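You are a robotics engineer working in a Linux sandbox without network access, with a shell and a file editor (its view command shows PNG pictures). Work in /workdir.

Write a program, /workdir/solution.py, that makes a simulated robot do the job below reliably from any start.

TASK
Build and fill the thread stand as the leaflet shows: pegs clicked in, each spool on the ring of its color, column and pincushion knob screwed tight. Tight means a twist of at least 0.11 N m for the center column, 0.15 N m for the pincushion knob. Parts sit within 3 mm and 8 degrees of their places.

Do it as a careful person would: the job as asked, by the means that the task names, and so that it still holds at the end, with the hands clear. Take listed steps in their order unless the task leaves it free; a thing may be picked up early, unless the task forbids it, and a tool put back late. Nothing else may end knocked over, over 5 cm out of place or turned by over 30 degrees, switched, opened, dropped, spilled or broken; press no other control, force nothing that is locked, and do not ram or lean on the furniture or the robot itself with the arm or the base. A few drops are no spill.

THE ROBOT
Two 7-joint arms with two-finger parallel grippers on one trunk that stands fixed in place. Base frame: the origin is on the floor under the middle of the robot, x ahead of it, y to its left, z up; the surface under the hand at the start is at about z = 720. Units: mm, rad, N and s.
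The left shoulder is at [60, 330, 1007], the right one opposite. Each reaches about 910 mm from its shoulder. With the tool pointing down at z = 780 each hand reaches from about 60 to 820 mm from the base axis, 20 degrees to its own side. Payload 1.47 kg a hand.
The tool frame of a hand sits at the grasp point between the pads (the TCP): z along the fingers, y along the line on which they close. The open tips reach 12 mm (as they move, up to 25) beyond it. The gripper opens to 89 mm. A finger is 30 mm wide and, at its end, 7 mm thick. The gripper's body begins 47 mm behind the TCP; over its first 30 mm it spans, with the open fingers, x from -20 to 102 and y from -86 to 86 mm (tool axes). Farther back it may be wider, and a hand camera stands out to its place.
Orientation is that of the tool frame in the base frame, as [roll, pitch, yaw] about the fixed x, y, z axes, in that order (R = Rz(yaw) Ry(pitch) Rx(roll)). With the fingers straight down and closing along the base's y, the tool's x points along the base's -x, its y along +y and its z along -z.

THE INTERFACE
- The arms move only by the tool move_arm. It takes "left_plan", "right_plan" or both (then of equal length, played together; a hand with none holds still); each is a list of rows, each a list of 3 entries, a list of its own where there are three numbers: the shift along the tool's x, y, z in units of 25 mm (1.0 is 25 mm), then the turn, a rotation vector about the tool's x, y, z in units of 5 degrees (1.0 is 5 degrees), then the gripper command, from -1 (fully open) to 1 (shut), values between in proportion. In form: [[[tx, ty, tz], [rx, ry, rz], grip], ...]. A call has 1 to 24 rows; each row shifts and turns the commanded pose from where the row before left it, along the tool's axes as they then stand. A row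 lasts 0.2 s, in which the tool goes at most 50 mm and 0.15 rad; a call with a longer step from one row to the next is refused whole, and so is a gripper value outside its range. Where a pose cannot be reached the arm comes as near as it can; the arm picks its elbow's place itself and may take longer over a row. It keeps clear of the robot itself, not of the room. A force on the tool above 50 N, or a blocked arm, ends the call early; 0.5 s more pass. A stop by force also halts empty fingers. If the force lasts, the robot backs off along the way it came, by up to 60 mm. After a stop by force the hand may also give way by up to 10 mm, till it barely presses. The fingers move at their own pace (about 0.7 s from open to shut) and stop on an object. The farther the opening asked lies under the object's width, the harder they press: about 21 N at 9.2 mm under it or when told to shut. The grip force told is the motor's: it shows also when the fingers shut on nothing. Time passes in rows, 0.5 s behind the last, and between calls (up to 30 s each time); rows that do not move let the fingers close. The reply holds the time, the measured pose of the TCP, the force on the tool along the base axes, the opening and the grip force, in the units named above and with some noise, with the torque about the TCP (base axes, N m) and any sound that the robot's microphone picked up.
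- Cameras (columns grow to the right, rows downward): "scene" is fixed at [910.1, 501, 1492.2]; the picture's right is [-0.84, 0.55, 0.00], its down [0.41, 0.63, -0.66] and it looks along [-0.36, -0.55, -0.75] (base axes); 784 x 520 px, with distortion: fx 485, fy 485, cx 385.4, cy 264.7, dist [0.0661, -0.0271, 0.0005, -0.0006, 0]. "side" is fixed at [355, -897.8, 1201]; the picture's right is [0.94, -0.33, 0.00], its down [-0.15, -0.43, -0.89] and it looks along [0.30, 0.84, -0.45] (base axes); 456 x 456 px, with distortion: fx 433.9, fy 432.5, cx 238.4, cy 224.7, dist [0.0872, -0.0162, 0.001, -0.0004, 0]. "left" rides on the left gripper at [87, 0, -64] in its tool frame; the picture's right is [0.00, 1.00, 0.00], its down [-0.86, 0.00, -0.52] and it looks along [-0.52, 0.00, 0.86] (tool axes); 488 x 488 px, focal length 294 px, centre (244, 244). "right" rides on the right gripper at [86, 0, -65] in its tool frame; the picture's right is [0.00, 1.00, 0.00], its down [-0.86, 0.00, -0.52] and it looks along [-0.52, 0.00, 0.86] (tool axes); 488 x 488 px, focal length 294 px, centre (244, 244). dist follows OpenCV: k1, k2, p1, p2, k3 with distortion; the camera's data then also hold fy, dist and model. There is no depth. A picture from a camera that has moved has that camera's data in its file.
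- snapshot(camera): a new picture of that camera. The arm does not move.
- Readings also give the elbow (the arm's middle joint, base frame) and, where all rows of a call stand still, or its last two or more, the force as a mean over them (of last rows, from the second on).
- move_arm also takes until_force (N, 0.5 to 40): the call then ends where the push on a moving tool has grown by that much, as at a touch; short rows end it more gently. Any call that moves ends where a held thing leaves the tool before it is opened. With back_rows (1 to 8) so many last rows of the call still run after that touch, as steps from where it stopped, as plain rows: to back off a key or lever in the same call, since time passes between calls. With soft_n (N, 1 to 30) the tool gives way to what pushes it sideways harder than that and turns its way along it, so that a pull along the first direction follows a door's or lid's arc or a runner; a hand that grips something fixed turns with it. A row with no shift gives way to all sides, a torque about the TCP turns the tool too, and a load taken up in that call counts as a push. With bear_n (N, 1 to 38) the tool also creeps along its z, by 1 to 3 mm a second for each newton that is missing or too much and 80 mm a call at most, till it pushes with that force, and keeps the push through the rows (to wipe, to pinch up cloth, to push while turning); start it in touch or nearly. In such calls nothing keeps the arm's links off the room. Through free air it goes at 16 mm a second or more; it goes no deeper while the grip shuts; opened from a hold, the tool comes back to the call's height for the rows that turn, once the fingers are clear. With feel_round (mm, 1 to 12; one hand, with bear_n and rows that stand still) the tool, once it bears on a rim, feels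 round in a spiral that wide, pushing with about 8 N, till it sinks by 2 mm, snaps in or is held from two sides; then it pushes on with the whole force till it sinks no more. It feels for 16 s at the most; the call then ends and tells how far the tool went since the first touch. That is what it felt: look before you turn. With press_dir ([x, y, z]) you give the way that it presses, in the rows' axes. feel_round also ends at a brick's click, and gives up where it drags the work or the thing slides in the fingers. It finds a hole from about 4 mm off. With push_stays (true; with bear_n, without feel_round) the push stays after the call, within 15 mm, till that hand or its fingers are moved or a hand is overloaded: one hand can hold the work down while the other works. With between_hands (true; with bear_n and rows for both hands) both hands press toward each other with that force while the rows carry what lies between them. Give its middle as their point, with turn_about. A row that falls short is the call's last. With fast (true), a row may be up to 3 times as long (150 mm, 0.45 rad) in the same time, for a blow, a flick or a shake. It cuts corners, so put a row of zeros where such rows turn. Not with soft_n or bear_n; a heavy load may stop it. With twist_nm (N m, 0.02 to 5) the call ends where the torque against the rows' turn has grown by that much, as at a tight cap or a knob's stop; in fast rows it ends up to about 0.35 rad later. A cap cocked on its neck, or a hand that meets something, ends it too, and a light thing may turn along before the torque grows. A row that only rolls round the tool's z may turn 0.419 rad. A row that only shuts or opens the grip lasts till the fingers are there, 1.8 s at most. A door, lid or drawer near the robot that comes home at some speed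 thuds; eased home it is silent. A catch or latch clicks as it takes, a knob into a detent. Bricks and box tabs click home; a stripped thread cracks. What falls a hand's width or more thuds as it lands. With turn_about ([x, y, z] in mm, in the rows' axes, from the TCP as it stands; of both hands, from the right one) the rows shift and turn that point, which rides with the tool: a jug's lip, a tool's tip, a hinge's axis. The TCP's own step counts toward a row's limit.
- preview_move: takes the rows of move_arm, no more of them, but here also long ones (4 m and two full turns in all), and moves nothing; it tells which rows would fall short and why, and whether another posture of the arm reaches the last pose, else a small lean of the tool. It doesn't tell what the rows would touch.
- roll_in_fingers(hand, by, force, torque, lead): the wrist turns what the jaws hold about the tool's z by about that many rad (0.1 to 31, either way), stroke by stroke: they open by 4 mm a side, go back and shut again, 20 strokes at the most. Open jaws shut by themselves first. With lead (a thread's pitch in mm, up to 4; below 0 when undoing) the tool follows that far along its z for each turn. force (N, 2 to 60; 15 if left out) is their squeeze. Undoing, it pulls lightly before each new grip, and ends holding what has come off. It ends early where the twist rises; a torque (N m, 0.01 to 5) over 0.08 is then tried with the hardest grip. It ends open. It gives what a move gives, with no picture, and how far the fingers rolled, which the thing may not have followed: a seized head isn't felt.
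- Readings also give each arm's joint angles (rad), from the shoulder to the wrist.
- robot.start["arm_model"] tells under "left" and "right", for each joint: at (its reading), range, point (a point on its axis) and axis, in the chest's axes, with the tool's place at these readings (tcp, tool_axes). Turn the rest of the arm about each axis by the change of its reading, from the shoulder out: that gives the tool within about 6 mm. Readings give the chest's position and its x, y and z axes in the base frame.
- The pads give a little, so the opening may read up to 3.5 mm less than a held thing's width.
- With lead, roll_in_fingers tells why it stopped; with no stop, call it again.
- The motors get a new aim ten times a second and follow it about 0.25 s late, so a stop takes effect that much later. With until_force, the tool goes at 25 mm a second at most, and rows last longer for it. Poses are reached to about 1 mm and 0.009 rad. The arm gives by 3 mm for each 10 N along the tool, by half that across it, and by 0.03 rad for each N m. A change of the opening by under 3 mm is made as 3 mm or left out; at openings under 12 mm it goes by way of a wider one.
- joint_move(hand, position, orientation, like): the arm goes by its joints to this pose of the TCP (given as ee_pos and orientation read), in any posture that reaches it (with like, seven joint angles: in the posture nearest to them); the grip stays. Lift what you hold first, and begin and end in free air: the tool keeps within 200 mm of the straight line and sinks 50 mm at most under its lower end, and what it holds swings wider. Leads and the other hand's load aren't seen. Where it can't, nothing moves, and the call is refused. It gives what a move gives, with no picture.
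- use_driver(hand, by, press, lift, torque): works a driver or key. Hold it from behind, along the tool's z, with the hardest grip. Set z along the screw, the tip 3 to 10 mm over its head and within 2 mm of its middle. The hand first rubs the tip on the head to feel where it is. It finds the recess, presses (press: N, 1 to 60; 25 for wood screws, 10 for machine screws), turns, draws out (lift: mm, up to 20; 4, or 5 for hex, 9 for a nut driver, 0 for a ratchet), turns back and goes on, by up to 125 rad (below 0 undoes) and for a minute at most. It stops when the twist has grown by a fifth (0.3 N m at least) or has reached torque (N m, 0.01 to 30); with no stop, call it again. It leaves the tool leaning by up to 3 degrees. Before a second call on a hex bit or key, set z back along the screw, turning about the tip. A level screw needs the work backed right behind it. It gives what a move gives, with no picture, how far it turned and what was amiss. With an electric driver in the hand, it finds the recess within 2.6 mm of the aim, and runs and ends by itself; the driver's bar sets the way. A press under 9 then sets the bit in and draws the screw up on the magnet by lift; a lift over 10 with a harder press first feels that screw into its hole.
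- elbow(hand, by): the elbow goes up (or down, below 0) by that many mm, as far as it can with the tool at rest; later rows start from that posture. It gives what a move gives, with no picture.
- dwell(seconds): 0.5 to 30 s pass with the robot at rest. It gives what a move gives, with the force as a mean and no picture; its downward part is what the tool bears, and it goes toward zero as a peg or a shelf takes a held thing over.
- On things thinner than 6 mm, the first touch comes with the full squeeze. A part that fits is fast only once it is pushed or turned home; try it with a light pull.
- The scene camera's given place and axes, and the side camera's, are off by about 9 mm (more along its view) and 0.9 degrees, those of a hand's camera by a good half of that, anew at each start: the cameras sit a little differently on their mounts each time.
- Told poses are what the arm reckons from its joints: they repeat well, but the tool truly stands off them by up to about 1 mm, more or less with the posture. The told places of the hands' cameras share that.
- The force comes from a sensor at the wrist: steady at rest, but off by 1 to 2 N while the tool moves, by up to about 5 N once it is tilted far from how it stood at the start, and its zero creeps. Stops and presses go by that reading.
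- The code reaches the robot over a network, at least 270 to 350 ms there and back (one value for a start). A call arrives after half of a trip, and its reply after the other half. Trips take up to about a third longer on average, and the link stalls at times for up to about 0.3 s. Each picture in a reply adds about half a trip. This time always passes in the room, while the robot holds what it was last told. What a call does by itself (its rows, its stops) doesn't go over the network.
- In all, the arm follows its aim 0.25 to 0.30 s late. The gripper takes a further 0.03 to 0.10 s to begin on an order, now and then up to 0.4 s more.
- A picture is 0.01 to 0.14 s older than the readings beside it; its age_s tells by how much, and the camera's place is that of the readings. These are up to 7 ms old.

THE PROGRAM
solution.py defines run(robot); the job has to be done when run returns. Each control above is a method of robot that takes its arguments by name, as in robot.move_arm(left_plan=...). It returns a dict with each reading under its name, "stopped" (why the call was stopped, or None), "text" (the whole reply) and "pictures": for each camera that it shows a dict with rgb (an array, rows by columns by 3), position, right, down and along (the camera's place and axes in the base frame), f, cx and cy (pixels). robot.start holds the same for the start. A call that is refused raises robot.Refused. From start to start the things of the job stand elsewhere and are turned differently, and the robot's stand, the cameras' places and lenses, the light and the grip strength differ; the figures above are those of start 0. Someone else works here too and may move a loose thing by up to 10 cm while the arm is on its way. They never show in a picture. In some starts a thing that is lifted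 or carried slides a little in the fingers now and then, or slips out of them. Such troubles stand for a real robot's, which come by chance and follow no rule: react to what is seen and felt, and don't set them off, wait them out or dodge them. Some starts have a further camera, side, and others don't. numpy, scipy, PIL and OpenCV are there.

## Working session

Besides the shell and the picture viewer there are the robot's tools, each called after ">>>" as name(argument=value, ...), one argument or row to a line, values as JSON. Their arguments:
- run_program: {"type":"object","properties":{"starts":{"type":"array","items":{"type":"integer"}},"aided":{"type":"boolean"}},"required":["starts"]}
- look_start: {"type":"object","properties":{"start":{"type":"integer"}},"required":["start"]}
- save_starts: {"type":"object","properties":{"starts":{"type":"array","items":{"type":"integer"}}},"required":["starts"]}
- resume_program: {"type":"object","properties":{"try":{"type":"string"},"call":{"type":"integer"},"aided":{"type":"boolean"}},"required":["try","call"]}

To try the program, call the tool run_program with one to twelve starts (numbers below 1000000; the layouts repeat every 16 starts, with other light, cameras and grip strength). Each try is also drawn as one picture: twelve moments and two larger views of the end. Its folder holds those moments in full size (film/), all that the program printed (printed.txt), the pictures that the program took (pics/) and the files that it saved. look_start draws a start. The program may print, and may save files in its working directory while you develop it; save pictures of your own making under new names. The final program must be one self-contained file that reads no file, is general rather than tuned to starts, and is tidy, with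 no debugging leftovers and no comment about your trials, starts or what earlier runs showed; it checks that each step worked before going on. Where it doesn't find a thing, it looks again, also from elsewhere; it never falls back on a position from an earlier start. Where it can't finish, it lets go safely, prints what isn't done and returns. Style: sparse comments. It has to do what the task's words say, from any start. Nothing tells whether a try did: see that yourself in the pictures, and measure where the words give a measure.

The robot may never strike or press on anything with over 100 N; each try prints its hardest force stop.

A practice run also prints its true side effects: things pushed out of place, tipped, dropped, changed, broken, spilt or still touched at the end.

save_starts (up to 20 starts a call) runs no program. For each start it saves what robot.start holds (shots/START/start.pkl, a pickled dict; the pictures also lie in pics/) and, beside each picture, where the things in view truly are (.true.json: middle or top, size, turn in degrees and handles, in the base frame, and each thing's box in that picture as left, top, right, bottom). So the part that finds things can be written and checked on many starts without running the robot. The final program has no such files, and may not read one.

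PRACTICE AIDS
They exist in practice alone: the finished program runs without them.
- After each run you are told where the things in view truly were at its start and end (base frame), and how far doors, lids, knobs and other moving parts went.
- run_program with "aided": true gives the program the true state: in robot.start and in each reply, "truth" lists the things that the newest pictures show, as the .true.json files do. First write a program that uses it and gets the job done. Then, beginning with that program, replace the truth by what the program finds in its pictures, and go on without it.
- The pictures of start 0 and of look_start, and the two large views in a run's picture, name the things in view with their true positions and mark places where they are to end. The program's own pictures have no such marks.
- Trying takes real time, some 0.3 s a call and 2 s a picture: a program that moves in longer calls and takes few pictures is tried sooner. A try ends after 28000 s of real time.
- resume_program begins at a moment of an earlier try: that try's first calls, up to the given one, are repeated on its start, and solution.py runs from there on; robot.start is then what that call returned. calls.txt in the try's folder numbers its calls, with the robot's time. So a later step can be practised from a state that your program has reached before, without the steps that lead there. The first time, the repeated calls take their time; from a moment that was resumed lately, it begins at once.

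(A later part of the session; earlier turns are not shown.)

```bash
cd /workdir; cat src/e_arm.py src/f_plan.py
```

```text
# ---------------------------------------------------------------- the arms

FULL_OPEN = 89.0
DOWN = np.diag([-1.0, 1.0, -1.0])
LENS = np.array([87.0, 0.0, -64.0])
WRIST_BACK, WRIST_OFFSET, MAX_STRETCH, FULL_STRETCH = 247.0, 76.0, 639.0, 646.0
ROW_SHIFT, ROW_TURN, MAX_ROWS = 47.0, 0.14, 24


class Trouble(Exception):
    """A step didn't work out."""


def tool_pose(coords):
    """Coords are the TCP's place, its yaw, and its lean about the base's x and y."""
    return Pose(np.array(coords[:3], float), rot([*coords[4:], 0]) @ rot(UP * coords[3]) @ DOWN)


def row(start, end, opening):
    turn = Rotation.from_matrix(start.R.T @ end.R).as_rotvec(degrees=True)
    return [(start.local(end.p) / 25).tolist(), (turn / 5).tolist(), float(np.clip(1 - 2 * opening / FULL_OPEN, -1, 1))]


class Arm:
    def __init__(self, robot, name):
        self.robot, self.name, self.side = robot, name, 1 if name == "left" else -1
        self.shoulder = np.array(robot.start["chest position"]) + [60, 330 * self.side, 0]
        self.opening = FULL_OPEN
        self.mount, self.white = np.zeros(6), None
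        self.held = self.hold = None
        self.read(robot.start)

    def read(self, reply, trust=0.0):
        """Takes in the readings. Trust is the weight of the reckoned aim against the measured pose."""
        self.reply = reply
        self.pose = Pose(np.array(reply[f"{self.name}_ee_pos"], float),
                         Rotation.from_euler("xyz", reply[f"{self.name}_orientation"]).as_matrix())
        self.width = reply[f"{self.name}_gripper_width"]
        self.joints = reply[f"{self.name}_joint angles"]
        self.force = np.array(reply[f"{self.name}_ft_force"])
        self.torque = np.array(reply[f"{self.name}_wrist_torque"])
        if trust:
            miss = Rotation.from_matrix(self.aim.R @ self.pose.R.T).as_rotvec()
            self.aim = Pose(self.pose.p + np.clip(trust * (self.aim.p - self.pose.p), -0.7, 0.7),
                            rot(trust * miss) @ self.pose.R)
        else:
            self.aim = self.pose
        log_reply(self, reply)  # dbg

    def wrist(self, pose):
        return pose.p - WRIST_BACK * pose.axis - self.shoulder

    def bearing(self, pose):
        x, y, _ = self.wrist(pose)
        return np.arctan2(y, x)

    def winding(self, pose):
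        """How far the last joint is turned from its end stop, at which the camera faces the shoulder."""
        x = rot(swing(pose.axis, -UP)) @ pose.R[:, 0]
        return (self.side * (np.arctan2(-x[1], -x[0]) - self.bearing(pose)) + 0.1) % (2 * np.pi) - 0.1

    def coords(self, pose):
        return np.r_[pose.p, self.bearing(pose) + self.side * self.winding(pose), swing(-UP, pose.axis)[:2]]

    def stretch(self, pose):
        wrist = self.wrist(pose)
        along = wrist @ pose.axis
        return np.hypot(along, np.linalg.norm(wrist - along * pose.axis) - WRIST_OFFSET)

    def reaches(self, pose, limit=MAX_STRETCH):
        margin = 0.25 + 0.5 * between(pose.axis, -UP)
        return (self.stretch(pose) < limit and np.linalg.norm(self.wrist(pose)[:2]) > 270
                and margin < self.winding(pose) < 5.9 - margin)

    def drawn_in(self, pose):
        while self.stretch(pose) > MAX_STRETCH - 2:
            pose = pose.shifted(-3 * heading(self.bearing(pose)))
        return pose

    def facing(self, point, winding, pitch=0.0):
        """The tool pointing down at a place, with its camera tipped up by the pitch."""
        x, y, _ = np.array(point, float) - self.shoulder
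        pose = tool_pose([*point, np.arctan2(y, x) + self.side * winding, 0, 0])
        return pose @ Pose(np.zeros(3), rot([0, pitch, 0]))

    def steps(self, start, waypoints, shift=ROW_SHIFT, turn=ROW_TURN):
        poses = [start]
        for goal in waypoints:
            a, b = self.coords(poses[-1]), self.coords(goal)
            count = max(np.linalg.norm((b - a)[:3]) / shift, (np.linalg.norm((b - a)[3:]) + 1e-6) / turn)
            poses += [tool_pose(c) for c in np.linspace(a, b, int(np.ceil(count)) + 1)[1:]]
        return poses

    def move(self, *waypoints, opening=None, shift=ROW_SHIFT, rest=0, **options):
        """Goes through the waypoints; False if a touch or a limit ended that early."""
        self.opening = self.opening if opening is None else opening
        poses = self.steps(self.aim, waypoints, shift)
        poses += poses[-1:] * rest
        for i in range(0, len(poses) - 1, MAX_ROWS):
            piece = poses[i:i + MAX_ROWS + 1]
            plan = [row(a, b, self.opening) for a, b in zip(piece, piece[1:])]
            reply = self.robot.move_arm(**{f"{self.name}_plan": plan}, **options)
            arrived = not reply["stopped"] and "out of reach" not in reply["text"]
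            self.aim = piece[-1]
            self.read(reply, 0.7 * (arrived and "bear_n" not in options))
            if not arrived:
                return False
        return True

    def go(self, *waypoints, **options):
        if not self.move(*waypoints, **options):
            raise Trouble(f"the {self.name} arm didn't get there ({self.reply['stopped'] or 'out of reach'})")

    def grip(self, opening):
        self.move(opening=opening, rest=1)

    def fine(self, goal, point=np.zeros(3)):
        """Brings a point that rides with the tool right over its place in the goal pose."""
        for _ in range(3):
            miss = goal(point) - self.pose(point)
            if np.linalg.norm(miss[:2]) < 0.4:
                break
            self.go(self.aim.shifted(0.8 * miss), rest=1)

    def press(self, force, **options):
        self.move(rest=options.pop("rest", 3), bear_n=force, press_dir=(-UP @ self.aim.R).tolist(), **options)

    def roll(self, angle, pace=0.4, **options):
        """Turns about the tool's own axis; False if that ended early."""
        count = int(np.ceil(abs(angle) / pace))
        plan = [row(self.aim, self.aim @ standing([0, 0, 0], angle / count), self.opening) for _ in range(count)]
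        if plan:
            self.read(self.robot.move_arm(**{f"{self.name}_plan": plan}, **options))
        return not self.reply["stopped"]

    def unwind(self, to):
        """Rolls until the last joint stands about at the given angle."""
        self.roll(self.side * (self.joints[6] - to))

    def could(self, *waypoints):
        poses = self.steps(self.aim, waypoints, 2000, 1.5)[:MAX_ROWS + 1]
        plan = [row(a, b, self.opening) for a, b in zip(poses, poses[1:])]
        try:
            text = self.robot.preview_move(**{f"{self.name}_plan": plan})["text"]
        except self.robot.Refused:
            return True
        log("preview", text)  # dbg
        return "fall short" not in text

    def snapshot(self):
        return self.robot.snapshot(camera=self.name)["pictures"][self.name], self.pose, self.width

    def look(self):
        view = View(*self.snapshot(), self.mount, self.white)
        log_view(self, view)  # dbg
        return view


# ---------------------------------------------------------------- grasps and paths

@dataclass
class Zone:
    """A stretch of a part's axis that the pads can hold, and where along it and how deep they best do so."""
    low: float
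    high: float
    width: float
    height: float
    depth: float


ZONES = {
    "column": [Zone(27, 66, 24, 52, 12), Zone(68, 93, 5.8, 84, 8)],
    "peg": [Zone(20, 66, 7, 54, 9)],
    "spool": [Zone(0, 44, 30, 32, 12)],
    "tier": [Zone(DISC, HUB_TOP, 23.4, 12, 4.2)],
    "bobbin": [Zone(0, 11.5, 20.6, 6, 4.2)],
    "knob": [Zone(17, 27, 42.6, 22, 10)],
}
SPINS = np.radians(np.arange(0, 360, 10))


@dataclass
class Grasp:
    zone: Zone
    pitch: float
    depth: float

    def tool(self, spin):
        """The tool's pose in the part's frame."""
        R = rot(UP * spin) @ DOWN @ rot([0, self.pitch, 0])
        # A short part is held near the pads' lower corner, where they reach farthest down its side.
        aside = np.clip(-35 * self.pitch, -7, 7) if self.zone.high - self.zone.low < 15 and abs(self.pitch) < 0.7 else 0
        return Pose(UP * self.zone.height - R @ [aside, 0, tip_reach(self.zone.width) - self.depth], R)

    def contact(self):
        """The length of the part's axis that lies between the pads."""
        x, _, z = self.tool(0).local(np.arange(self.zone.low, self.zone.high, 0.5)[:, None] * UP).T
        return 0.5 * ((np.abs(x) < 14) & (z < tip_reach(self.zone.width) - 2)).sum()


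@dataclass
class Plan:
    arm: Arm
    grasp: Grasp
    start: Pose
    pick: Pose
    opening: float
    goal: Pose
    place: Pose


class Room:
    """Tells how much space the gripper has."""

    def __init__(self, world, *left_out):
        self.world = world
        self.points = np.vstack([pose(model.cloud) for model, pose in world.things(*left_out)] + [world.leaflet_points])

    def around(self, point, radius=330):
        nearby = copy.copy(self)
        nearby.points = self.points[np.linalg.norm(self.points - point, axis=1) < radius]
        return nearby

    def gaps(self, pose, opening, margin=1.0, points=None):
        boxes = np.vstack([finger_boxes(opening)[:4] + np.outer([-1, 1], [margin, margin, 0]),
                           BODY_BOXES + np.array([[-4], [4]])])
        q = pose.local(self.points if points is None else points)
        q[:, 1] = np.abs(q[:, 1])
        q = q[((q > boxes[:, 0].min(0) - 25) & (q < boxes[:, 1].max(0) + 25)).all(1)][:, None]
        outside = np.maximum(np.maximum(boxes[:, 0] - q, q - boxes[:, 1]), 0)
        return np.r_[np.sqrt((outside ** 2).sum(-1).min(1, initial=625)), 25]

    def headroom(self, pose, opening):
        fingers, body = pose(corners(finger_boxes(opening))), pose(corners(BODY_BOXES))
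        return min((fingers[..., 2] - self.world.ground(fingers)).min(), body[..., 2].min() - self.world.mat_z - 8)

    def clearance(self, pose, opening, held=None, hold=None):
        gap = min(self.gaps(pose, opening).min(), self.headroom(pose, opening))
        if held:
            x, y, z = (pose @ hold).local(self.points).T
            beside, beyond = np.hypot(x, y) - held.radius, np.maximum(-z, z - held.height)
            gap = min(gap, np.hypot(np.maximum(beside, 0), np.maximum(beyond, 0)).min(initial=25),
                      (pose @ hold)(held.cloud)[:, 2].min() - self.world.mat_z)
        return gap

    def crowding(self, pose, opening, shut, ways, own):
        """A cost that grows as things come close to the gripper at and on its ways to the pose; inf at a clash."""
        if min(self.headroom(pose, opening), self.headroom(pose, shut)) < 0.9:
            return np.inf
        cost = 0
        for shift in [np.zeros(3)] + [way * distance for way in ways for distance in (12, 26, 45)]:
            gaps = self.gaps(pose.shifted(shift), opening)
            if gaps.min() < 1 or self.gaps(pose.shifted(shift), opening, 0, own).min() < 0.9:
                return np.inf
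            cost = max(cost, np.exp(-gaps.min() / 6) + 0.2 * np.log1p(np.exp(-gaps / 4).sum()))
        return cost


def release_opening(zone):
    return max(zone.width + 7, 13)


def best_pick(arm, room, model, start, grasp, spins=SPINS):
    """The cost, tool pose and opening of the best way to take a part with this grasp."""
    best, own = (np.inf, None, None), start(model.cloud)
    for spin in spins:
        pose = start @ grasp.tool(spin)
        if pose.axis[2] > -0.45 or not (arm.reaches(pose) and arm.reaches(pose.shifted(20 * UP))):
            continue
        for spare in (14, 9, 6):
            opening = max(grasp.zone.width + spare, 12.5)
            cost = room.crowding(pose, opening, grasp.zone.width, [-pose.axis, UP], own)
            cost += 2 / spare + 0.04 * abs(arm.winding(pose) - 2) + 2 * abs(pose.R[2, 1]) * (start.tilt > 0.5)
            if cost < best[0]:
                best = cost, pose, opening
    return best


def best_place(arm, room, model, goal, grasp, spins, winding, lift):
    best, own = (np.inf, None), goal(model.cloud)
    limit = FULL_STRETCH if model in (COLUMN, KNOB) else MAX_STRETCH
    for spin in spins:
        pose = goal @ grasp.tool(spin)
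        if abs(pose.R[2, 1]) < 0.1 and pose.axis[2] < -0.1 and arm.reaches(pose.shifted(lift * UP), limit):
            cost = room.crowding(pose, release_opening(grasp.zone), grasp.zone.width, [UP], own)
            cost += 0.05 * abs(arm.winding(pose) - winding) + max(arm.stretch(pose) - 600, 0) / 200
            if cost < best[0]:
                best = cost, pose
    return best


def either_way_up(part):
    """The poses that the part can be taken to have, as some have two like ends."""
    if part.model.kind in ("spool", "peg", "bobbin"):
        poses = [part.pose, part.pose @ Pose(UP * part.model.height, DOWN)]
        return [pose for pose in poses if pose.tilt < 2]
    return [part.pose]


def plans(arms, world, part, goals, pitches, least_contact, lift=25.0, keyed=False):
    """Ways to carry the part to one of the goals with one grasp, the likeliest first."""
    model, room = part.model, Room(world, part)
    near_start, near_goals = room.around(part.centre), [room.around(goal.p) for goal in goals]
    for group in pitches:
        options = []
        for arm, zone, pitch, start in itertools.product(arms, ZONES[model.kind], group, either_way_up(part)):
            for depth in np.arange(zone.depth, -5, -max(zone.depth / 8, 0.8)):
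                grasp = Grasp(zone, np.radians(pitch), depth)
                if grasp.contact() < min(least_contact, (zone.high - zone.low) * least_contact / 25):
                    break
                pick_cost, pick, opening = best_pick(arm, near_start, model, start, grasp)
                if pick is None:
                    continue
                spin = (start.inverse() @ pick @ grasp.tool(0).inverse()).yaw
                spins = spin + np.arange(4) * np.pi / 2 if keyed else SPINS
                places = [(*best_place(arm, near, model, goal, grasp, spins, arm.winding(pick), lift), goal)
                          for goal, near in zip(goals, near_goals)]
                cost, place, goal = min(places, default=(0, None, None),
                                        key=lambda option: option[0] + np.linalg.norm(option[2].p - start.p) / 2000)
                if place is not None:
                    cost += pick_cost + 4 / grasp.contact() + 0.7 * (zone is not ZONES[model.kind][0])
                    cost += max(arm.stretch(pick) - 560, 0) / 300
                    options.append((cost, Plan(arm, grasp, start, pick, opening, goal, place)))
                    break
        yield from (plan for _, plan in sorted(options, key=lambda option: option[0]))


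def free_spots(world, part, arms, seat):
    """Roomy places on the mat from where a hand can take the part to its seat."""
    def distances(arm, points):
        return np.linalg.norm((points - arm.shoulder)[..., :2], axis=-1)

    points = Room(world, part).points[::3, :2]
    spots = world.mat(grid(460, 20))
    finishers = [arm for arm in arms if distances(arm, seat) < max(690, min(distances(a, seat) for a in arms) + 1)]
    spots = spots[(world.inside_mat(spots) > part.model.radius + 8)
                  & np.any([distances(arm, spots) < 680 for arm in finishers], 0)]
    space = np.linalg.norm(spots[:, None, :2] - points, axis=-1).min(1) - part.model.radius
    nearest = min(arms, key=lambda arm: distances(arm, part.centre))
    merit = np.minimum(space, 70) - np.abs(spots[:, 1] - seat[1]) / 12 - np.maximum(distances(nearest, spots) - 660, 0)
    chosen = []
    for i in np.argsort(-merit):
        if space[i] > 4 and len(chosen) < 4 and all(np.linalg.norm(spots[i] - spot) > 55 for spot in chosen):
            chosen.append(spots[i])
    return chosen


def route(arm, room, start, goal, opening, held=None, hold=None):
    """Waypoints from the start to the goal that keep clear of things and within reach."""
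    ends = [min(room.clearance(pose, opening, held, hold) - 0.5, 14) for pose in (start, goal)]

    def at(pose, z, back):
        return arm.drawn_in(Pose(np.r_[min(pose.p[0], max(pose.p[0] - back, 520)), pose.p[1], z], pose.R))

    def shortfall(waypoints):
        worst = 0
        for pose in arm.steps(start, waypoints, 18, 0.15)[1:]:
            wanted = min(14, *(gap + 0.15 * np.linalg.norm(pose.p - end.p) for gap, end in zip(ends, (start, goal))))
            worst = max(worst, wanted - room.clearance(pose, opening, held, hold), arm.stretch(pose) - FULL_STRETCH - 1)
            if worst > 15:
                break
        return worst

    top, tried = max(start.p[2], goal.p[2]), []
    options = [[goal]] + [[at(start, top + rise, back), at(goal, top + rise, back), goal]
                          for back in (0, 60, 130) for rise in (0, 30, 65, 110, 160) if top + rise < 1030]
    options += [[at(start, start.p[2] + 30, 0), at(start, z, 130), at(goal, z, 130), at(goal, goal.p[2] + 30, 0), goal]
                for z in (top + 50, 960)]
    for waypoints in options:
        tried.append((shortfall(waypoints), waypoints))
        if tried[-1][0] <= 0:
            break
    return min(tried, key=lambda option: option[0])
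```

```bash
cd /workdir; cat src/g_job.py src/z_dbg.py; cat dev/build.py dev/lg.sh
```

```text
# ---------------------------------------------------------------- the job

EASY_POSTURE = [0.3, 0.0, -0.2, 2.0, 0.0, 1.1]
SMALL_PITCHES = [[0], [-5, 5], [-10, 10], [-15, 15], [-21, 21]]
WIDE_PITCHES = [[-28, 28, -36, 36], [-45, 45, 55, 62, 70, 78]]
LYING_PITCHES = [[-90, 90], [-75, 75], [-60, 60], [-45, 45]]
TWIST = {"column": 0.2, "knob": 0.24}


class Replan(Exception):
    """Things aren't as the plan had them."""


@dataclass(eq=False)
class Seat:
    """Where a part belongs: a pose on a carrier, which it reaches by sliding down over some depth."""
    name: str
    model: Model
    carrier: object
    offset: Pose
    depth: float
    part: Part = None


class Job:
    def __init__(self, robot):
        self.robot = robot
        self.arms = [Arm(robot, "right"), Arm(robot, "left")]
        self.world, self.views, self.seats = None, [], []

    # ---- moving about

    def park(self, arm):
        home = arm.facing([400, 430 * arm.side, 980], 1.5)
        if np.linalg.norm(arm.pose.p - home.p) > 30:
            self.travel(arm, home) if self.world else arm.go(home)

    def make_way(self, arm):
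        for other in self.arms:
            if other is not arm:
                self.park(other)

    def travel(self, arm, goal, opening=None, rest=0):
        self.make_way(arm)
        room, held = Room(self.world, arm.held), arm.held and arm.held.model
        _, waypoints = route(arm, room, arm.aim, goal, max(arm.width, opening or 0), held, arm.hold)
        log("route", round(_, 1), len(waypoints), arm.coords(goal).round(2))  # dbg
        arm.go(*waypoints, opening=opening, rest=rest)

    def take_up_posture(self, arm, pose):
        angles = Rotation.from_matrix(pose.R).as_euler("xyz")
        try:
            arm.read(self.robot.joint_move(hand=arm.name, position=pose.p.tolist(), orientation=angles.tolist(),
                                           like=EASY_POSTURE + [arm.winding(pose) - 3.0]))
        except self.robot.Refused as refusal:
            log("joint_move refused", refusal)  # dbg
            arm.go(pose)

    # ---- looking

    def survey_poses(self, arm, turn=0):
        spots = [(470, 430), (660, 400), (660, 110), (470, 110)]
        if turn % 2:
            return [arm.drawn_in(arm.facing([x + 30, y * arm.side - 60 * arm.side, 950], 1.7)) for x, y in spots]
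        return [arm.facing([x, y * arm.side, 985], 0.35, -0.15 * (x > 600)) for x, y in spots]

    def get_bearings(self):
        for arm in self.arms:
            self.take_up_posture(arm, self.survey_poses(arm)[0])
        for arm in self.arms:
            for turn in range(3):
                shots = []
                for pose in self.survey_poses(arm, turn):
                    arm.go(pose, opening=FULL_OPEN, rest=1)
                    shots.append(arm.snapshot())
                arm.white = mat_shade([picture["rgb"] for picture, _, _ in shots])
                views = [View(*shot, arm.mount, arm.white) for shot in shots if arm.white is not None]
                for view in views: log_view(arm, view)  # dbg
                result = self.calibrate(arm, views)
                if result:
                    break
            else:
                raise Trouble("the base isn't to be seen")
            arm.mount, base = result
            log("mount", arm.mount.round(3), base.p.round(2), base.yaw)  # dbg
            for view in views:
                view.correct(arm.mount)
            self.views += views
            self.park(arm)
        self.world = World(base, self.views)
        racked = [pose for pose, _ in self.world.search(RACKED_PEG, self.views, self.world.things(), 6)]
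        self.world.holders = racked
        self.world.parts = [Part(PEG, pose) for pose in racked] + [Part(PEG) for _ in range(6 - len(racked))]
        self.world.parts += [Part(model) for model in [*SPOOLS.values(), KNOB, COLUMN, TIER] + [BOBBIN] * 4]
        self.find_missing(self.views)

    def calibrate(self, arm, views):
        z = TABLE_GUESS + MAT_THICKNESS + BASE_HEIGHT
        base, rings = max((spot_rings(view, z) for view in views), key=lambda sight: len(sight[1]), default=(0, {}))
        if not rings:
            return None
        views = list(views)
        for distance, winding, pitch in [(190, 0.35, -0.3), (230, 1.0, 0), (190, 1.7, 0), (200, 2.4, 0.1),
                                         (190, 3.1, 0.35)]:
            pose = arm.facing(base.p, winding, pitch)
            pose = pose.shifted(BASE_HEIGHT * UP - pose.R @ (LENS + distance * np.array([-0.52, 0, 0.86])))
            arm.go(arm.drawn_in(pose.shifted(UP * max(base.p[2] + 115 - pose.p[2], 0))), rest=1)
            views.append(arm.look())
        return calibrate(views, z)

    def find_missing(self, views, near=None):
        for model in dict.fromkeys(part.model for part in self.world.parts if part.pose is None):
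            missing = [part for part in self.world.parts if part.pose is None and part.model is model]
            found = self.world.search(model, views, self.world.things(), len(missing), near)
            for part, (pose, score) in zip(missing, found):
                part.pose, part.inspected = pose, False
                log("found", part.name, pose(model.middle).round(1), round(np.degrees(pose.tilt)), round(score, 2))  # dbg

    def survey(self, turn):
        self.views = []
        for arm in self.arms:
            for pose in self.survey_poses(arm, turn):
                self.travel(arm, pose, FULL_OPEN, rest=1)
                self.views.append(arm.look())
        self.find_missing(self.views)

    def look_at(self, arm, point, like, earlier=(), opening=None, distance=125):
        """A view of the point with the tool turned much like the given pose, from a side not seen from yet."""
        room, held = Room(self.world, arm.held).around(point, 450), arm.held and arm.held.model
        width = max(arm.width if opening is None else opening, 0)
        sights = [unit(view.camera.p - point) for view in earlier]
        others = [thing for thing in self.world.things(arm.held) if np.linalg.norm(thing[1].local(point)[:2]) > 5]
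        options = []
        for turn, pitch, x, back in itertools.product((0, 0.6, -0.6, 1.3, -1.3, 2.2, -2.2), (0, 0.25, -0.25, 0.5, -0.5),
                                                      (75, 45, 15), (0, 35, 80)):
            R = rot(UP * turn) @ like.R @ rot([0, pitch, 0])
            pose = Pose(point - R @ [x, 0, LENS[2] + distance + back], R)
            sight = unit(pose(LENS) - point)
            cost = 0.5 * abs(turn) + 1.5 * abs(pitch) + back / 100 + 1.5 * between(sight, UP) * (not sights)
            cost += sum(5 * max(0.55 - between(sight, other), 0) for other in sights)
            if R[2, 2] < -0.6 and sight[2] > 0.6 and arm.reaches(pose) and (x > 40 or not held):
                options.append((cost, pose))
        for _, pose in sorted(options, key=lambda option: option[0]):
            if room.clearance(pose, width, held, arm.hold) > 9 and not any(
                    model.hides(at.local(point[None]), at.local(pose(LENS)))[0] for model, at in others):
                self.travel(arm, pose, opening, rest=1)
                return arm.look()
        raise Trouble("no place to look from")

    def measure(self, part, views):
        """Updates a loose part from close views, the newest last. False if it isn't near where it was."""
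        model, others = part.model, self.world.things(part)
        if model is PEG and self.world.holder_of(part):
            pose, score = track(RACKED_PEG, part.pose, views, [5, 5, 0.7, 0.006, 0.006, 0.1],
                                [thing for thing in others if thing[1] is not self.world.holder_of(part)])
        else:
            pose, score = self.world.settle(model, part.pose, views, others)
            if model is KNOB or score < 0.45:
                pose, score = max([(pose, score)] + self.world.search(model, views, others, 1, part.centre, 5),
                                  key=lambda hit: hit[1])
        newest = match(model, pose, views[-1:], others=others)[0]
        log("measure", part.name, pose(model.middle).round(2), "moved", (pose(model.middle) - part.centre).round(2), "tilt", round(np.degrees(pose.tilt), 1), round(score, 2), round(newest, 2))  # dbg
        if min(score, newest) < 0.25:
            return False
        part.pose, part.inspected = pose, True
        return True

    def refind(self, part, view):
        near, part.pose = part.centre, None
        self.find_missing([view], near)
        raise Replan

    # ---- picking up

    def choose(self, part, seat):
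        """The way to the seat, or else to a free spot where the part is easier to take."""
        model = part.model
        goal = self.seat_pose(seat)
        upright = min(pose.tilt for pose in either_way_up(part)) < (0.05 if part.inspected else 0.12)
        spots = free_spots(self.world, part, self.arms, goal.p)
        stands = [standing(spot) for spot in spots]
        direct = SMALL_PITCHES[:1] if model in (COLUMN, KNOB) else SMALL_PITCHES[:4 if model.height < 30 else 5]
        stages = []
        if upright:
            stages += [(plans(self.arms, self.world, part, [goal], direct, 12, seat.depth + 5, model is TIER), True)]
        stages += [(plans(self.arms, self.world, part, stands, SMALL_PITCHES + WIDE_PITCHES, 10), False)]
        if part.pose.tilt > 0.5:
            lying = rest_poses(model)[1:]
            rests = [pose.shifted(spot) for spot in spots[:2] for pose in lying[::max(len(lying) // 6, 1)]]
            stages += [(plans(self.arms, self.world, part, rests, LYING_PITCHES, 7), False)]
        for options, final in stages:
            for plan in options:
                self.make_way(plan.arm)
                log("plan", part.name, plan.arm.name, "final" * final, "pitch", round(np.degrees(plan.grasp.pitch)), "w", plan.grasp.zone.width, "depth", round(plan.grasp.depth, 1), "open", plan.opening, plan.arm.coords(plan.pick).round(2), plan.arm.coords(plan.place).round(2))  # dbg
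                if plan.arm.could(plan.pick.shifted(60 * UP), plan.pick, plan.place.shifted(30 * UP), plan.place):
                    return plan, final
        raise Trouble(f"no way to take the {part.name}")

    def pick(self, part, plan, final):
        arm, zone, model = plan.arm, plan.grasp.zone, part.model
        part.pose = plan.start
        point = part.pose(UP * zone.height)
        like = plan.pick if plan.pick.axis[2] < -0.8 else plan.pick.turned(0.5 * swing(plan.pick.axis, -UP), point)
        views = [self.look_at(arm, point, like, opening=max(plan.opening, 60))]
        if not self.measure(part, views):
            self.refind(part, views[-1])
        self.update(part, plan)
        top = (part.pose(model.hull) @ -plan.pick.axis).max() + plan.pick(UP * tip_reach(zone.width)) @ plan.pick.axis
        self.travel(arm, plan.pick.shifted(-plan.pick.axis * min(top + 12, 45)), rest=1)
        views.append(arm.look())
        if not self.measure(part, views):
            self.refind(part, views[-1])
        self.update(part, plan)
        if final and part.pose.tilt > 0.05:
            raise Replan
        arm.go(plan.pick.shifted(-plan.pick.axis * min(top + 6, 40)), opening=plan.opening, rest=2)
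        if not arm.move(plan.pick, until_force=7):
            log("early touch", arm.pose.local(plan.pick.p).round(1))  # dbg
            if np.linalg.norm(arm.pose.p - plan.pick.p) > 2.5:
                arm.go(arm.pose.shifted(-35 * arm.pose.axis))
                raise Replan
            arm.go(arm.pose.shifted(-1.5 * arm.pose.axis))
        arm.grip(0)
        hold = arm.pose.inverse() @ part.pose
        gripped = hold(UP * zone.height)
        arm.held = part
        arm.hold = hold.turned(swing(hold.axis, unit(hold.axis * [1, 0, 1])), gripped).shifted([0, -gripped[1], 0])
        log("gripped", arm.width, gripped.round(2), hold.axis.round(3))  # dbg
        if not self.holding(arm, zone):
            self.let_go(arm, plan.opening, -arm.pose.axis * 40)
            raise Replan
        arm.move(arm.aim.shifted(UP * 24), shift=12)
        if not self.holding(arm, zone):
            self.let_go(arm, plan.opening, UP * 25)
            raise Replan

    def update(self, part, plan):
        """Fits the plan to where the part has turned out to be."""
        if between(part.pose.axis, plan.start.axis) > 0.07 or np.linalg.norm(part.centre - plan.start(part.model.middle)) > 12:
            raise Replan
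        spin = (part.pose.inverse() @ plan.pick @ plan.grasp.tool(0).inverse()).yaw
        if part.model is TIER:
            spin = (plan.start.inverse() @ plan.pick @ plan.grasp.tool(0).inverse()).yaw
        plan.start, plan.pick = part.pose, part.pose @ plan.grasp.tool(spin)
        lacking = 0.9 - Room(self.world, part).headroom(plan.pick, plan.grasp.zone.width)
        plan.pick = plan.pick.shifted(-plan.pick.axis * max(lacking, 0))

    @staticmethod
    def holding(arm, zone):
        return zone.width - min(4.5, 0.6 * zone.width) < arm.width < zone.width + 3

    def let_go(self, arm, opening, way):
        arm.grip(opening)
        arm.held = arm.hold = None
        arm.move(arm.aim.shifted(way), shift=20)

    def check_hold(self, arm, zone, view):
        part = arm.held
        if not self.holding(arm, zone):
            arm.held = arm.hold = part.pose = None
            raise Replan
        expected = view.tool @ arm.hold
        pose = refine(part.model, expected, [view], [3, 0.5, 3, 0.02, 0.08, 0.02], axes=view.tool.R)
        seen = view.tool.inverse() @ pose
        log("in hand", part.name, "foot", (seen.p - arm.hold.p).round(2), "axis", (seen.axis - arm.hold.axis).round(3), match(part.model, expected, [view]).round(2), match(part.model, pose, [view]).round(2))  # dbg

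    # ---- setting down

    def set_down(self, part, plan):
        arm, zone = plan.arm, plan.grasp.zone
        place = self.placing(arm, plan.goal, plan.place)
        self.travel(arm, place.shifted(25 * UP), rest=1)
        self.check_hold(arm, zone, arm.look())
        arm.go(place.shifted(7 * UP))
        arm.move(place.shifted(-5 * UP), until_force=2.5, shift=3)
        log("set down", (arm.pose.p - place.p).round(1))  # dbg
        part.pose = plan.goal
        self.let_go(arm, release_opening(zone) + 4, UP * 40)

    @staticmethod
    def placing(arm, goal, place, keyed=False):
        """The tool pose near the planned one that puts the held part at the goal."""
        held = place @ arm.hold
        place = place.turned(swing(held.axis, goal.axis), held.p)
        if keyed:
            place = place.turned(UP * wrap(goal.yaw - held.yaw, np.pi / 2), held.p)
        return place.shifted(goal.p - held.p)

    def seat_pose(self, seat):
        return (seat.carrier.part.pose if seat.carrier else self.world.base) @ seat.offset

    def measure_carrier(self, arm, seat, views):
        carrier = seat.carrier and seat.carrier.part
        model, pose = (carrier.model, carrier.pose) if carrier else (BASE, self.world.base)
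        others = [thing for thing in self.world.things(arm.held) if thing[1] is not pose]
        if arm.held:
            others.append((arm.held.model, arm.pose @ arm.hold))
        pose, score = track(model, pose, views, [4, 4, 0.7, 0.005, 0.005, 0.1], others, 4.0)
        if score < 0.5 and model in (BASE, TIER):
            pose, score = max((track(model, pose @ standing([0, 0, 0], yaw), views, [4, 4, 0.7, 0.005, 0.005, 0.1], others, 10.0) for yaw in np.arange(-0.3, 0.31, 0.06)), key=lambda hit: hit[1])
        log("carrier", model.kind, pose.p.round(2), round(np.degrees(pose.tilt), 2), round(np.degrees(pose.yaw), 1), round(score, 2))  # dbg
        if score < 0.2:
            raise Trouble(f"the {model.kind} isn't where it was")
        if carrier:
            carrier.pose = pose
        else:
            self.world.base = pose

    def fit(self, part, seat, plan):
        arm, zone, model = plan.arm, plan.grasp.zone, part.model
        mouth = UP * seat.depth
        views = [self.look_at(arm, self.seat_pose(seat)(mouth), plan.place)]
        self.check_hold(arm, zone, views[0])
        self.measure_carrier(arm, seat, views)
        goal = self.seat_pose(seat)
        goal = standing(goal(mouth) - mouth, goal.yaw)
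        place = self.placing(arm, goal, plan.place, model is TIER)
        self.travel(arm, place.shifted(mouth + 8 * UP), rest=1)
        self.check_hold(arm, zone, arm.look())
        arm.go(place.shifted(mouth + 3 * UP), rest=1)
        arm.fine(place.shifted(mouth + 3 * UP), arm.hold.p)

        def missing():
            log("at", (arm.pose(arm.hold.p) - goal.p).round(2), arm.force)  # dbg
            return arm.pose(arm.hold.p)[2] - goal.p[2]

        missing()
        arm.move(arm.aim.shifted(-UP * (missing() + 2)), until_force=4, shift=4)
        if missing() > seat.depth - 2.5:
            arm.press(9, feel_round=3)
            missing()
        if model in (COLUMN, KNOB):
            for _ in range(4):
                arm.read(self.robot.roll_in_fingers(hand=arm.name, by=31, force=15, torque=0.06, lead=1.0))
                missing()
                if arm.reply["stopped"]:
                    break
            arm.opening = arm.width
            arm.unwind(1.5 * arm.side)
            arm.grip(0)
            arm.press(12)
            for _ in range(3):
                if not arm.roll(1.4, 0.06, bear_n=12, twist_nm=TWIST[model.kind]):
                    break
            missing()
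            dev_strip(arm, model)  # dbg
        elif model is PEG:
            arm.press(14)
            missing()
        elif missing() > 1.5:
            arm.press(7)
            missing()
        part.pose = goal
        self.let_go(arm, release_opening(zone), UP * (model.height - zone.height + plan.grasp.depth + 10))
        if model is PEG:
            tips = np.array([0, 0, tip_reach(0)])
            over = arm.aim.shifted(goal(UP * (model.height + 9)) - arm.aim(tips))
            arm.go(over, opening=0, rest=4)
            arm.fine(over, tips)
            arm.move(arm.aim.shifted(-14 * UP), until_force=4, shift=3)
            log("tips", (arm.pose(tips) - goal.p).round(2))  # dbg
            arm.press(32, rest=8)
            log("tips", (arm.pose(tips) - goal.p).round(2), arm.force)  # dbg
            arm.go(arm.pose.shifted(15 * UP))
        view = self.look_at(arm, goal(UP * model.height), arm.aim, opening=60)
        others = self.world.things(part)
        views = [view, self.look_at(arm, goal(UP * model.height), arm.aim, [view])]
        if model is COLUMN:
            self.measure_carrier(arm, seat, views)
            goal = self.seat_pose(seat)
        pose, score = track(model, goal, views, [3, 3, 4, 0.05, 0.05, 0.2], others)
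        log("placed", seat.name, (pose.p - goal.p).round(2), round(np.degrees(pose.tilt), 1), round(np.degrees(pose.yaw - goal.yaw), 1), round(score, 2))  # dbg
        part.pose, part.seat, seat.part = pose, seat, part

    # ---- the steps

    def lay_out(self):
        column = Seat("center column", COLUMN, None, standing(UP * BASE_HEIGHT), STUD_TOP - BASE_HEIGHT)
        pegs = {color: Seat(f"peg at {color}", PEG, None, standing(at - UP * PEG_DEPTH), PEG_DEPTH)
                for color, at in RINGS.items()}
        spools = [Seat(f"{color} spool", SPOOLS[color], pegs[color], standing(UP * PEG_DEPTH), PEG.height - PEG_DEPTH)
                  for color in COLORS]
        tier = Seat("bobbin tier", TIER, column, standing(UP * COLUMN_SHOULDER, np.radians(15)),
                    COLUMN.height - COLUMN_SHOULDER)
        bobbins = [Seat(f"bobbin {i + 1}", BOBBIN, tier, standing(at), PIN_TOP - DISC) for i, at in enumerate(PINS)]
        knob = Seat("pincushion knob", KNOB, tier, standing(UP * HUB_TOP), COLUMN.height - COLUMN_SHOULDER - HUB_TOP)
        self.seats = [column, *pegs.values(), *spools, tier, *bobbins, knob]

    def part_for(self, seat):
        loose = [part for part in self.world.parts if part.model is seat.model and part.seat is None]
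        for turn in range(1, 4):
            known = [part for part in loose if part.pose]
            if known:
                goal = self.seat_pose(seat).p
                return min(known, key=lambda part: abs(part.centre[1] - goal[1])
                           + 1000 * ((part.centre[1] - self.world.base.p[1]) * (goal[1] - self.world.base.p[1]) < 0))
            self.survey(turn)
        raise Trouble("the part isn't to be found")

    def fill(self, seat):
        for _ in range(8):
            part = self.part_for(seat)
            try:
                plan, final = self.choose(part, seat)
                self.pick(part, plan, final)
                if final:
                    self.fit(part, seat, plan)
                    return
                self.set_down(part, plan)
            except Replan:
                log("replan")  # dbg
        raise Trouble("too many tries")

    def work(self):
        self.get_bearings()
        self.lay_out()
        for seat in self.seats:
            log("=====", seat.name)  # dbg
            if dev_skip(seat): continue  # dbg
            self.fill(seat)


def run(robot):
    job = Job(robot)
    try:
        job.work()
    except Exception:  # dbg
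        log_error()  # dbg
    for arm in job.arms:
        try: job.park(arm)
        except Trouble: pass
import time as _time, pickle as _pickle, traceback as _tb
_T0=_time.time(); _S={'n':0,'clock':0,'calls':0}
np.set_printoptions(suppress=True,linewidth=250)
def log(*a):
    with open('log.txt','a') as f: print('[%4d %5.0f]'%(_time.time()-_T0,_S['clock']),*a,file=f)
def log_error():
    log(_tb.format_exc()); print(_tb.format_exc()[-120:])
def log_reply(arm,r):
    _S['clock']=r['clock']; h=arm.name
    extra=[l for l in r['text'].split('\n') if not l.startswith(('clock','left_','right_','chest','left joints','right joints'))]
    log('    .',h[0],arm.pose.p.round(1),arm.coords(arm.pose)[3:].round(2),'F',arm.force,'T',arm.torque,'w',arm.width,r[h+'_grip_force'],'q',np.round(r[h+'_joint angles'],1)[[2,6]],*(['|',' | '.join(extra).replace('the force on the tool changed by as much as was asked','TOUCH').replace("; the commanded pose now lies on the row's line, as far along as the tool got",'')] if extra else []))
def log_view(arm,v):
    _S['n']+=1
    d=dict(jpg=cv2.imencode('.png',v.rgb)[1],f=v.f,cx=v.centre[0],cy=v.centre[1],position=v.told.p,right=v.told.R[:,0],down=v.told.R[:,1],along=v.told.R[:,2],tool=(v.tool.p,v.tool.R),width=v.width,mount=arm.mount,white=arm.white,hand=arm.name)
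    if _S.get('job') and _S['job'].world:
        w=_S['job'].world; d['world']=dict(base=(w.base.p,w.base.R),parts=[(p.name,p.pose and (p.pose.p,p.pose.R),p.seat and p.seat.name,p is arm.held) for p in w.parts],hold=arm.hold and (arm.hold.p,arm.hold.R),holders=[(p.p,p.R) for p in w.holders],mat=(w.mat.p,w.mat.R,w.mat_size),leaflet=w.leaflet and (w.leaflet.p,w.leaflet.R,w.leaflet_width))
    _pickle.dump(d,open('v%03d.pkl'%_S['n'],'wb')); log('  view',_S['n'],arm.name)
_init=Job.__init__
def _init2(self,robot): _S['job']=self; _init(self,robot)
Job.__init__=_init2
def dev_skip(seat): return ONLY is not None and not any(k in seat.name for k in ONLY)

import os as _os
START=int(_os.getcwd().rsplit('start',1)[1]) if 'start' in _os.getcwd() else -1
def dev_strip(arm,model):
    if START==9 and model is COLUMN or START==3 and model is KNOB:
        for k in range(10):
            arm.roll(0.06,0.02,bear_n=15); log('strip test',arm.torque)
import sys, glob, re
final='final' in sys.argv
parts=[open(f).read() for f in sorted(glob.glob('/workdir/src/[a-y]_*.py'))]
s=''.join(p.rstrip('\n')+'\n\n\n' for p in parts).rstrip('\n')+'\n'
if final: s=''.join(l for l in s.splitlines(True) if not l.rstrip().endswith('# dbg'))
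else:
    only=[a for a in sys.argv[1:] if not a.endswith('.py')]
    s+='\nONLY=%r\n'%(only or None)+open('/workdir/src/z_dbg.py').read()
    for a in sys.argv[1:]:
        if a.endswith('.py'): s+='\n'+open(a).read()
compile(s,'solution.py','exec'); open('/workdir/solution.py','w').write(s); print(len(s.splitlines()),'lines')
#!/bin/bash
# lg.sh run:start 'from' 'to'   (full)   or   lg.sh run:start  (brief)
f=/workdir/runs/${1/:/_start}/log.txt
if [ -z "$2" ]; then grep -v '  view\|     \. \|route\|preview every\|found' $f | cut -c7-200
else sed -n "/$2/,/${3:-ZZZZ}/p" $f | grep -v 'route\|preview every' | cut -c7-330 | sed 's/  */ /g; s/\[ /[/g; s/ \]/]/g' | awk '/ view /{printf "(v%s) ",$3; next}{print}'; fi
```

View /workdir/start0/pics/000_scene.png

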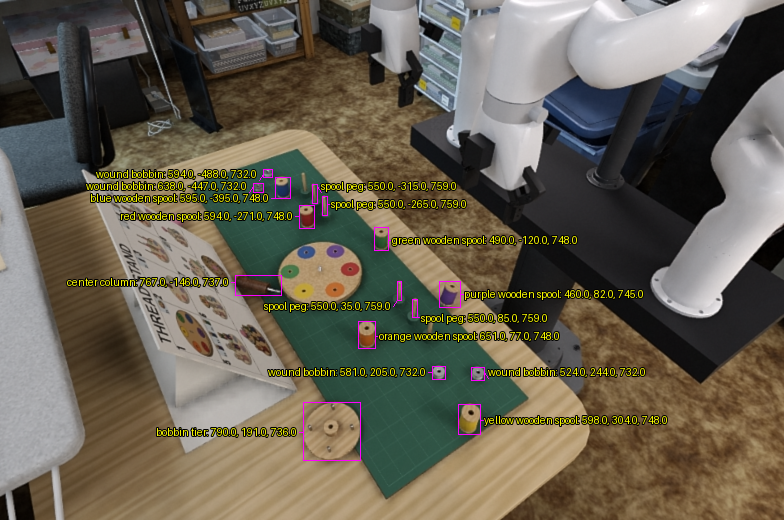

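```bash
cd /workdir; ls runs; dev/lg.sh 007:14 | cut -c1-170 | head -90
```

```text
002_start0
003_start2
004_start2
005_start1
005_start11
005_start12
005_start15
005_start4
005_start5
005_start7
005_start8
006_start6
006_start9
007_start14
007_start3
007_start6
007_start9
   30] mount [-1.851  1.09   0.324 -0.004  0.007  0.001] [645.35 -65.61 726.09] 0.5242385265272775
   60] mount [ 1.59   5.191 -1.179  0.     0.006  0.002] [644.31 -65.36 726.44] 0.5233964300507697
   65] ===== center column
   65] plan column right  pitch 78 w 24 depth 4.5 open 38 [ 711.55 -457.52  757.44   -2.06   -0.16    0.17] [ 487.47 -415.51  782.77   -2.62    0.68   -1.18]
   98] measure column [ 704.51 -465.42  736.6 ] moved [-1.12  0.   -0.63] tilt 92.1 0.67 0.67
  100] measure column [ 704.71 -465.45  736.8 ] moved [ 0.2  -0.03  0.2 ] tilt 91.7 0.7 0.67
  106] gripped 23.8 [ 0.31  0.17 21.33] [ 0.978 -0.002 -0.208]
  111] in hand column foot [-3.15  0.09  0.35] axis [0.004 0.016 0.018] [0.41] [0.62]
  115] set down [ 0.2 -0.5 -1.1]
  118] plan column right final pitch 0 w 24 depth 12.0 open 38 [ 505.1  -405.34  791.75   -3.32    0.     -0.  ] [644.31 -65.36 807.75  -2.79   0.    -0.  ]
  122] measure column [ 503.07 -407.45  772.35] moved [-2.03 -2.11 -0.85] tilt 0.2 0.75 0.75
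  124] measure column [ 503.   -407.47  771.68] moved [-0.07 -0.02 -0.67] tilt 0.3 0.57 0.49
  130] gripped 23.0 [ 0.43  0.26 13.27] [ 0.002  0.003 -1.   ]
  135] in hand column foot [-1.39  0.88 -0.12] axis [ 0.007 -0.016  0.   ] [0.34] [0.44]
  135] carrier base [645.49 -65.68 725.1 ] 0.19 30.0 0.71
  138] in hand column foot [-1.6   0.88 -0.34] axis [0.008 0.005 0.   ] [0.25] [0.57]
  140] at [ 0.32 -0.16 15.53] [-0.3 -0.1 -0.6]
  140] at [ 0.32 -0.16 15.53] [-0.3 -0.1 -0.6]
  142] at [0.82 0.44 4.23] [-0.5  0.4  0.7]
  203] at [-0.66 -0.07  0.24] [-0.4  0.1 -0.2]
  239] at [-1.08 -0.16 -0.97] [ 0.  -0.1  0. ]
  249] at [-0.85  1.13 -1.58] [-0.5  0.1  0.4]
  256] carrier base [645.07 -66.29 725.34] 0.5 17.0 0.74
  256] placed center column [-0.19 -1.01 -0.23] 0.9 -0.0 0.61
  256] ===== peg at yellow
  256] plan peg right final pitch 0 w 7 depth 9.0 open 21 [550.17  84.39 795.61  -2.09   0.     0.  ] [704.09 -48.72 801.83  -2.32   0.01  -0.  ]
  262] measure peg [550.55  84.41 758.34] moved [ 0.44  0.01 -0.13] tilt 0.2 0.78 0.74
  265] measure peg [550.5   84.42 758.53] moved [-0.05  0.01  0.19] tilt 0.2 0.82 0.78
  270] gripped 6.8 [-0.26  0.38 16.37] [-0. -0. -1.]
  275] in hand peg foot [-0.23  1.02 -0.97] axis [-0.001 -0.011  0.   ] [0.37] [0.52]
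  275] carrier base [645.47 -66.41 725.03] 0.76 17.1 0.7
  279] in hand peg foot [-0.63  1.57  0.15] axis [ 0.018 -0.013  0.   ] [0.16] [0.46]
  284] at [-0.36  0.07 12.73] [-0.1  0.2 -0.2]
  284] at [-0.36  0.07 12.73] [-0.1  0.2 -0.2]
  286] at [-0.87  0.38  8.03] [-0.4  0.1 -0.5]
  303] at [-0.24  1.25 -3.37] [-1.4 -0.8  8.1]
  305] at [ 1.08  2.52 -4.87] [-1.8 -0.5 11.7]
  313] tips [-0.06  0.6  61.91]
  316] tips [ 3.89  2.68 33.91] [-0.9 -0.1 13.8]
  322] placed peg at yellow [-1.42 -2.83 -3.03] 2.4 -0.0 0.66
  322] ===== peg at orange
  322] plan peg right final pitch 0 w 7 depth 9.0 open 21 [550.11 134.65 795.95  -1.75   0.     0.  ] [658.53  -6.6  801.81  -1.97   0.01  -0.01]
  327] measure peg [550.45 134.27 758.93] moved [ 0.38 -0.39  0.13] tilt 0.2 0.78 0.72
  329] measure peg [550.44 134.28 758.68] moved [-0.01  0.01 -0.25] tilt 0.2 0.79 0.77
  335] gripped 6.8 [-0.31  0.4  15.72] [ 0.002 -0.001 -1.   ]
  339] in hand peg foot [-0.31  1.15  0.7 ] axis [-0.004 -0.01   0.   ] [0.24] [0.5]
  339] carrier base [643.64 -67.61 725.25] 0.89 16.2 0.66
  342] in hand peg foot [-0.42  0.82 -0.13] axis [-0.009 -0.005  0.   ] [0.34] [0.49]
  344] at [-0.25  0.26 12.82] [-0.3  0.1 -0.1]
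  344] at [-0.25  0.26 12.82] [-0.3  0.1 -0.1]
  346] at [0.17 0.83 9.02] [-0.4  0.  -0.5]
  364] at [-0.13  1.36 -3.17] [-0.1  0.3  0.2]
  365] at [ 1.25  4.15 -5.27] [-3.9 -0.9 12.2]
  374] tips [ 0.17  0.16 63.66]
  376] tips [ 9.95  6.14 61.07] [ 1.9  1.5 30.8]
  381] placed peg at orange [ 0.18  0.93 -0.81] 1.9 0.1 0.57
  381] ===== peg at red
  386] plan peg left final pitch 0 w 7 depth 9.0 open 21 [549.96 184.97 796.12   1.57  -0.    -0.  ] [598.24 -25.66 801.55  -0.24   0.01  -0.01]
  388] measure peg [549.27 184.78 759.26] moved [-0.72 -0.1   0.29] tilt 0.1 0.77 0.74
  391] measure peg [549.36 184.81 758.99] moved [ 0.09  0.04 -0.27] tilt 0.2 0.82 0.77
  396] gripped 6.8 [-0.42 -0.21 16.41] [-0.004  0.    -1.   ]
  401] in hand peg foot [-0.97 -0.28  0.2 ] axis [-0.013  0.006  0.   ] [0.5] [0.55]
  401] carrier base [644.37 -68.35 723.56] 0.9 16.2 0.7
  404] in hand peg foot [ 0.02 -0.13 -0.91] axis [-0.005 -0.001  0.   ] [0.2] [0.03]
  406] at [ 0.11  0.3  13.26] [ 0.2 -0.3  0.7]
  406] at [ 0.11  0.3  13.26] [ 0.2 -0.3  0.7]
  407] at [ 0.61  0.1  11.56] [ 0.2 -0.6  0.6]
  411] at [1.32 0.73 4.07] [ 0.6 -0.5  1.1]
  412] at [3.86 0.05 3.38] [-2.4  2.1 13.5]
  423] tips [ 0.46 -0.31 70.68]
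  426] tips [ 7.01 -4.16 69.39] [-4.6  3.1 31.5]
  432] placed peg at red [-2.74  1.16 -0.23] 5.5 0.0 0.44
  432] ===== peg at purple
  437] plan peg right final pitch 0 w 7 depth 9.0 open 21 [ 550.25 -215.49  796.19   -1.92   -0.     -0.  ] [584.26 -86.65 799.02  -0.24   0.01  -0.01]
  440] measure peg [ 550.74 -215.61  758.96] moved [ 0.4  -0.1  -0.08] tilt 0.2 0.75 0.74
  443] measure peg [ 550.69 -215.58  758.56] moved [-0.05  0.03 -0.4 ] tilt 0.1 0.8 0.8
  448] gripped 6.8 [ 0.01  0.8  15.84] [-0.    -0.003 -1.   ]
  454] in hand peg foot [-1.71 -1.27  1.2 ] axis [-0.02   0.012  0.   ] [0.25] [0.45]
  454] carrier base [645.16 -67.78 722.26] 0.64 16.1 0.66
  457] in hand peg foot [-0.26 -0.81 -0.77] axis [-0.001  0.006  0.   ] [0.32] [0.5]
  459] at [-0.21  0.03 13.43] [-0.4 -0.1  0.9]
  459] at [-0.21  0.03 13.43] [-0.4 -0.1  0.9]
  460] at [-0.48 -0.29 13.03] [0.  0.1 0. ]
  472] at [-2.55  0.86  1.14] [ 0.6  0.7 -0.1]
  474] at [ 0.07  0.81 -0.76] [-1.6 -2.  11.9]
  484] tips [ 0.46  0.96 67.79]
  486] tips [10.13  6.59 65.61] [ 2.4  1.6 30.5]
  492] placed peg at purple [-1.71 -0.24  0.92] 2.3 -0.1 0.67
  492] ===== peg at blue
  492] plan peg right final pitch 0 w 7 depth 9.0 open 21 [ 550.43 -265.49  795.79   -2.09    0.     -0.  ] [ 629.89 -128.73  797.71   -4.26    0.01   -0.  ]
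```

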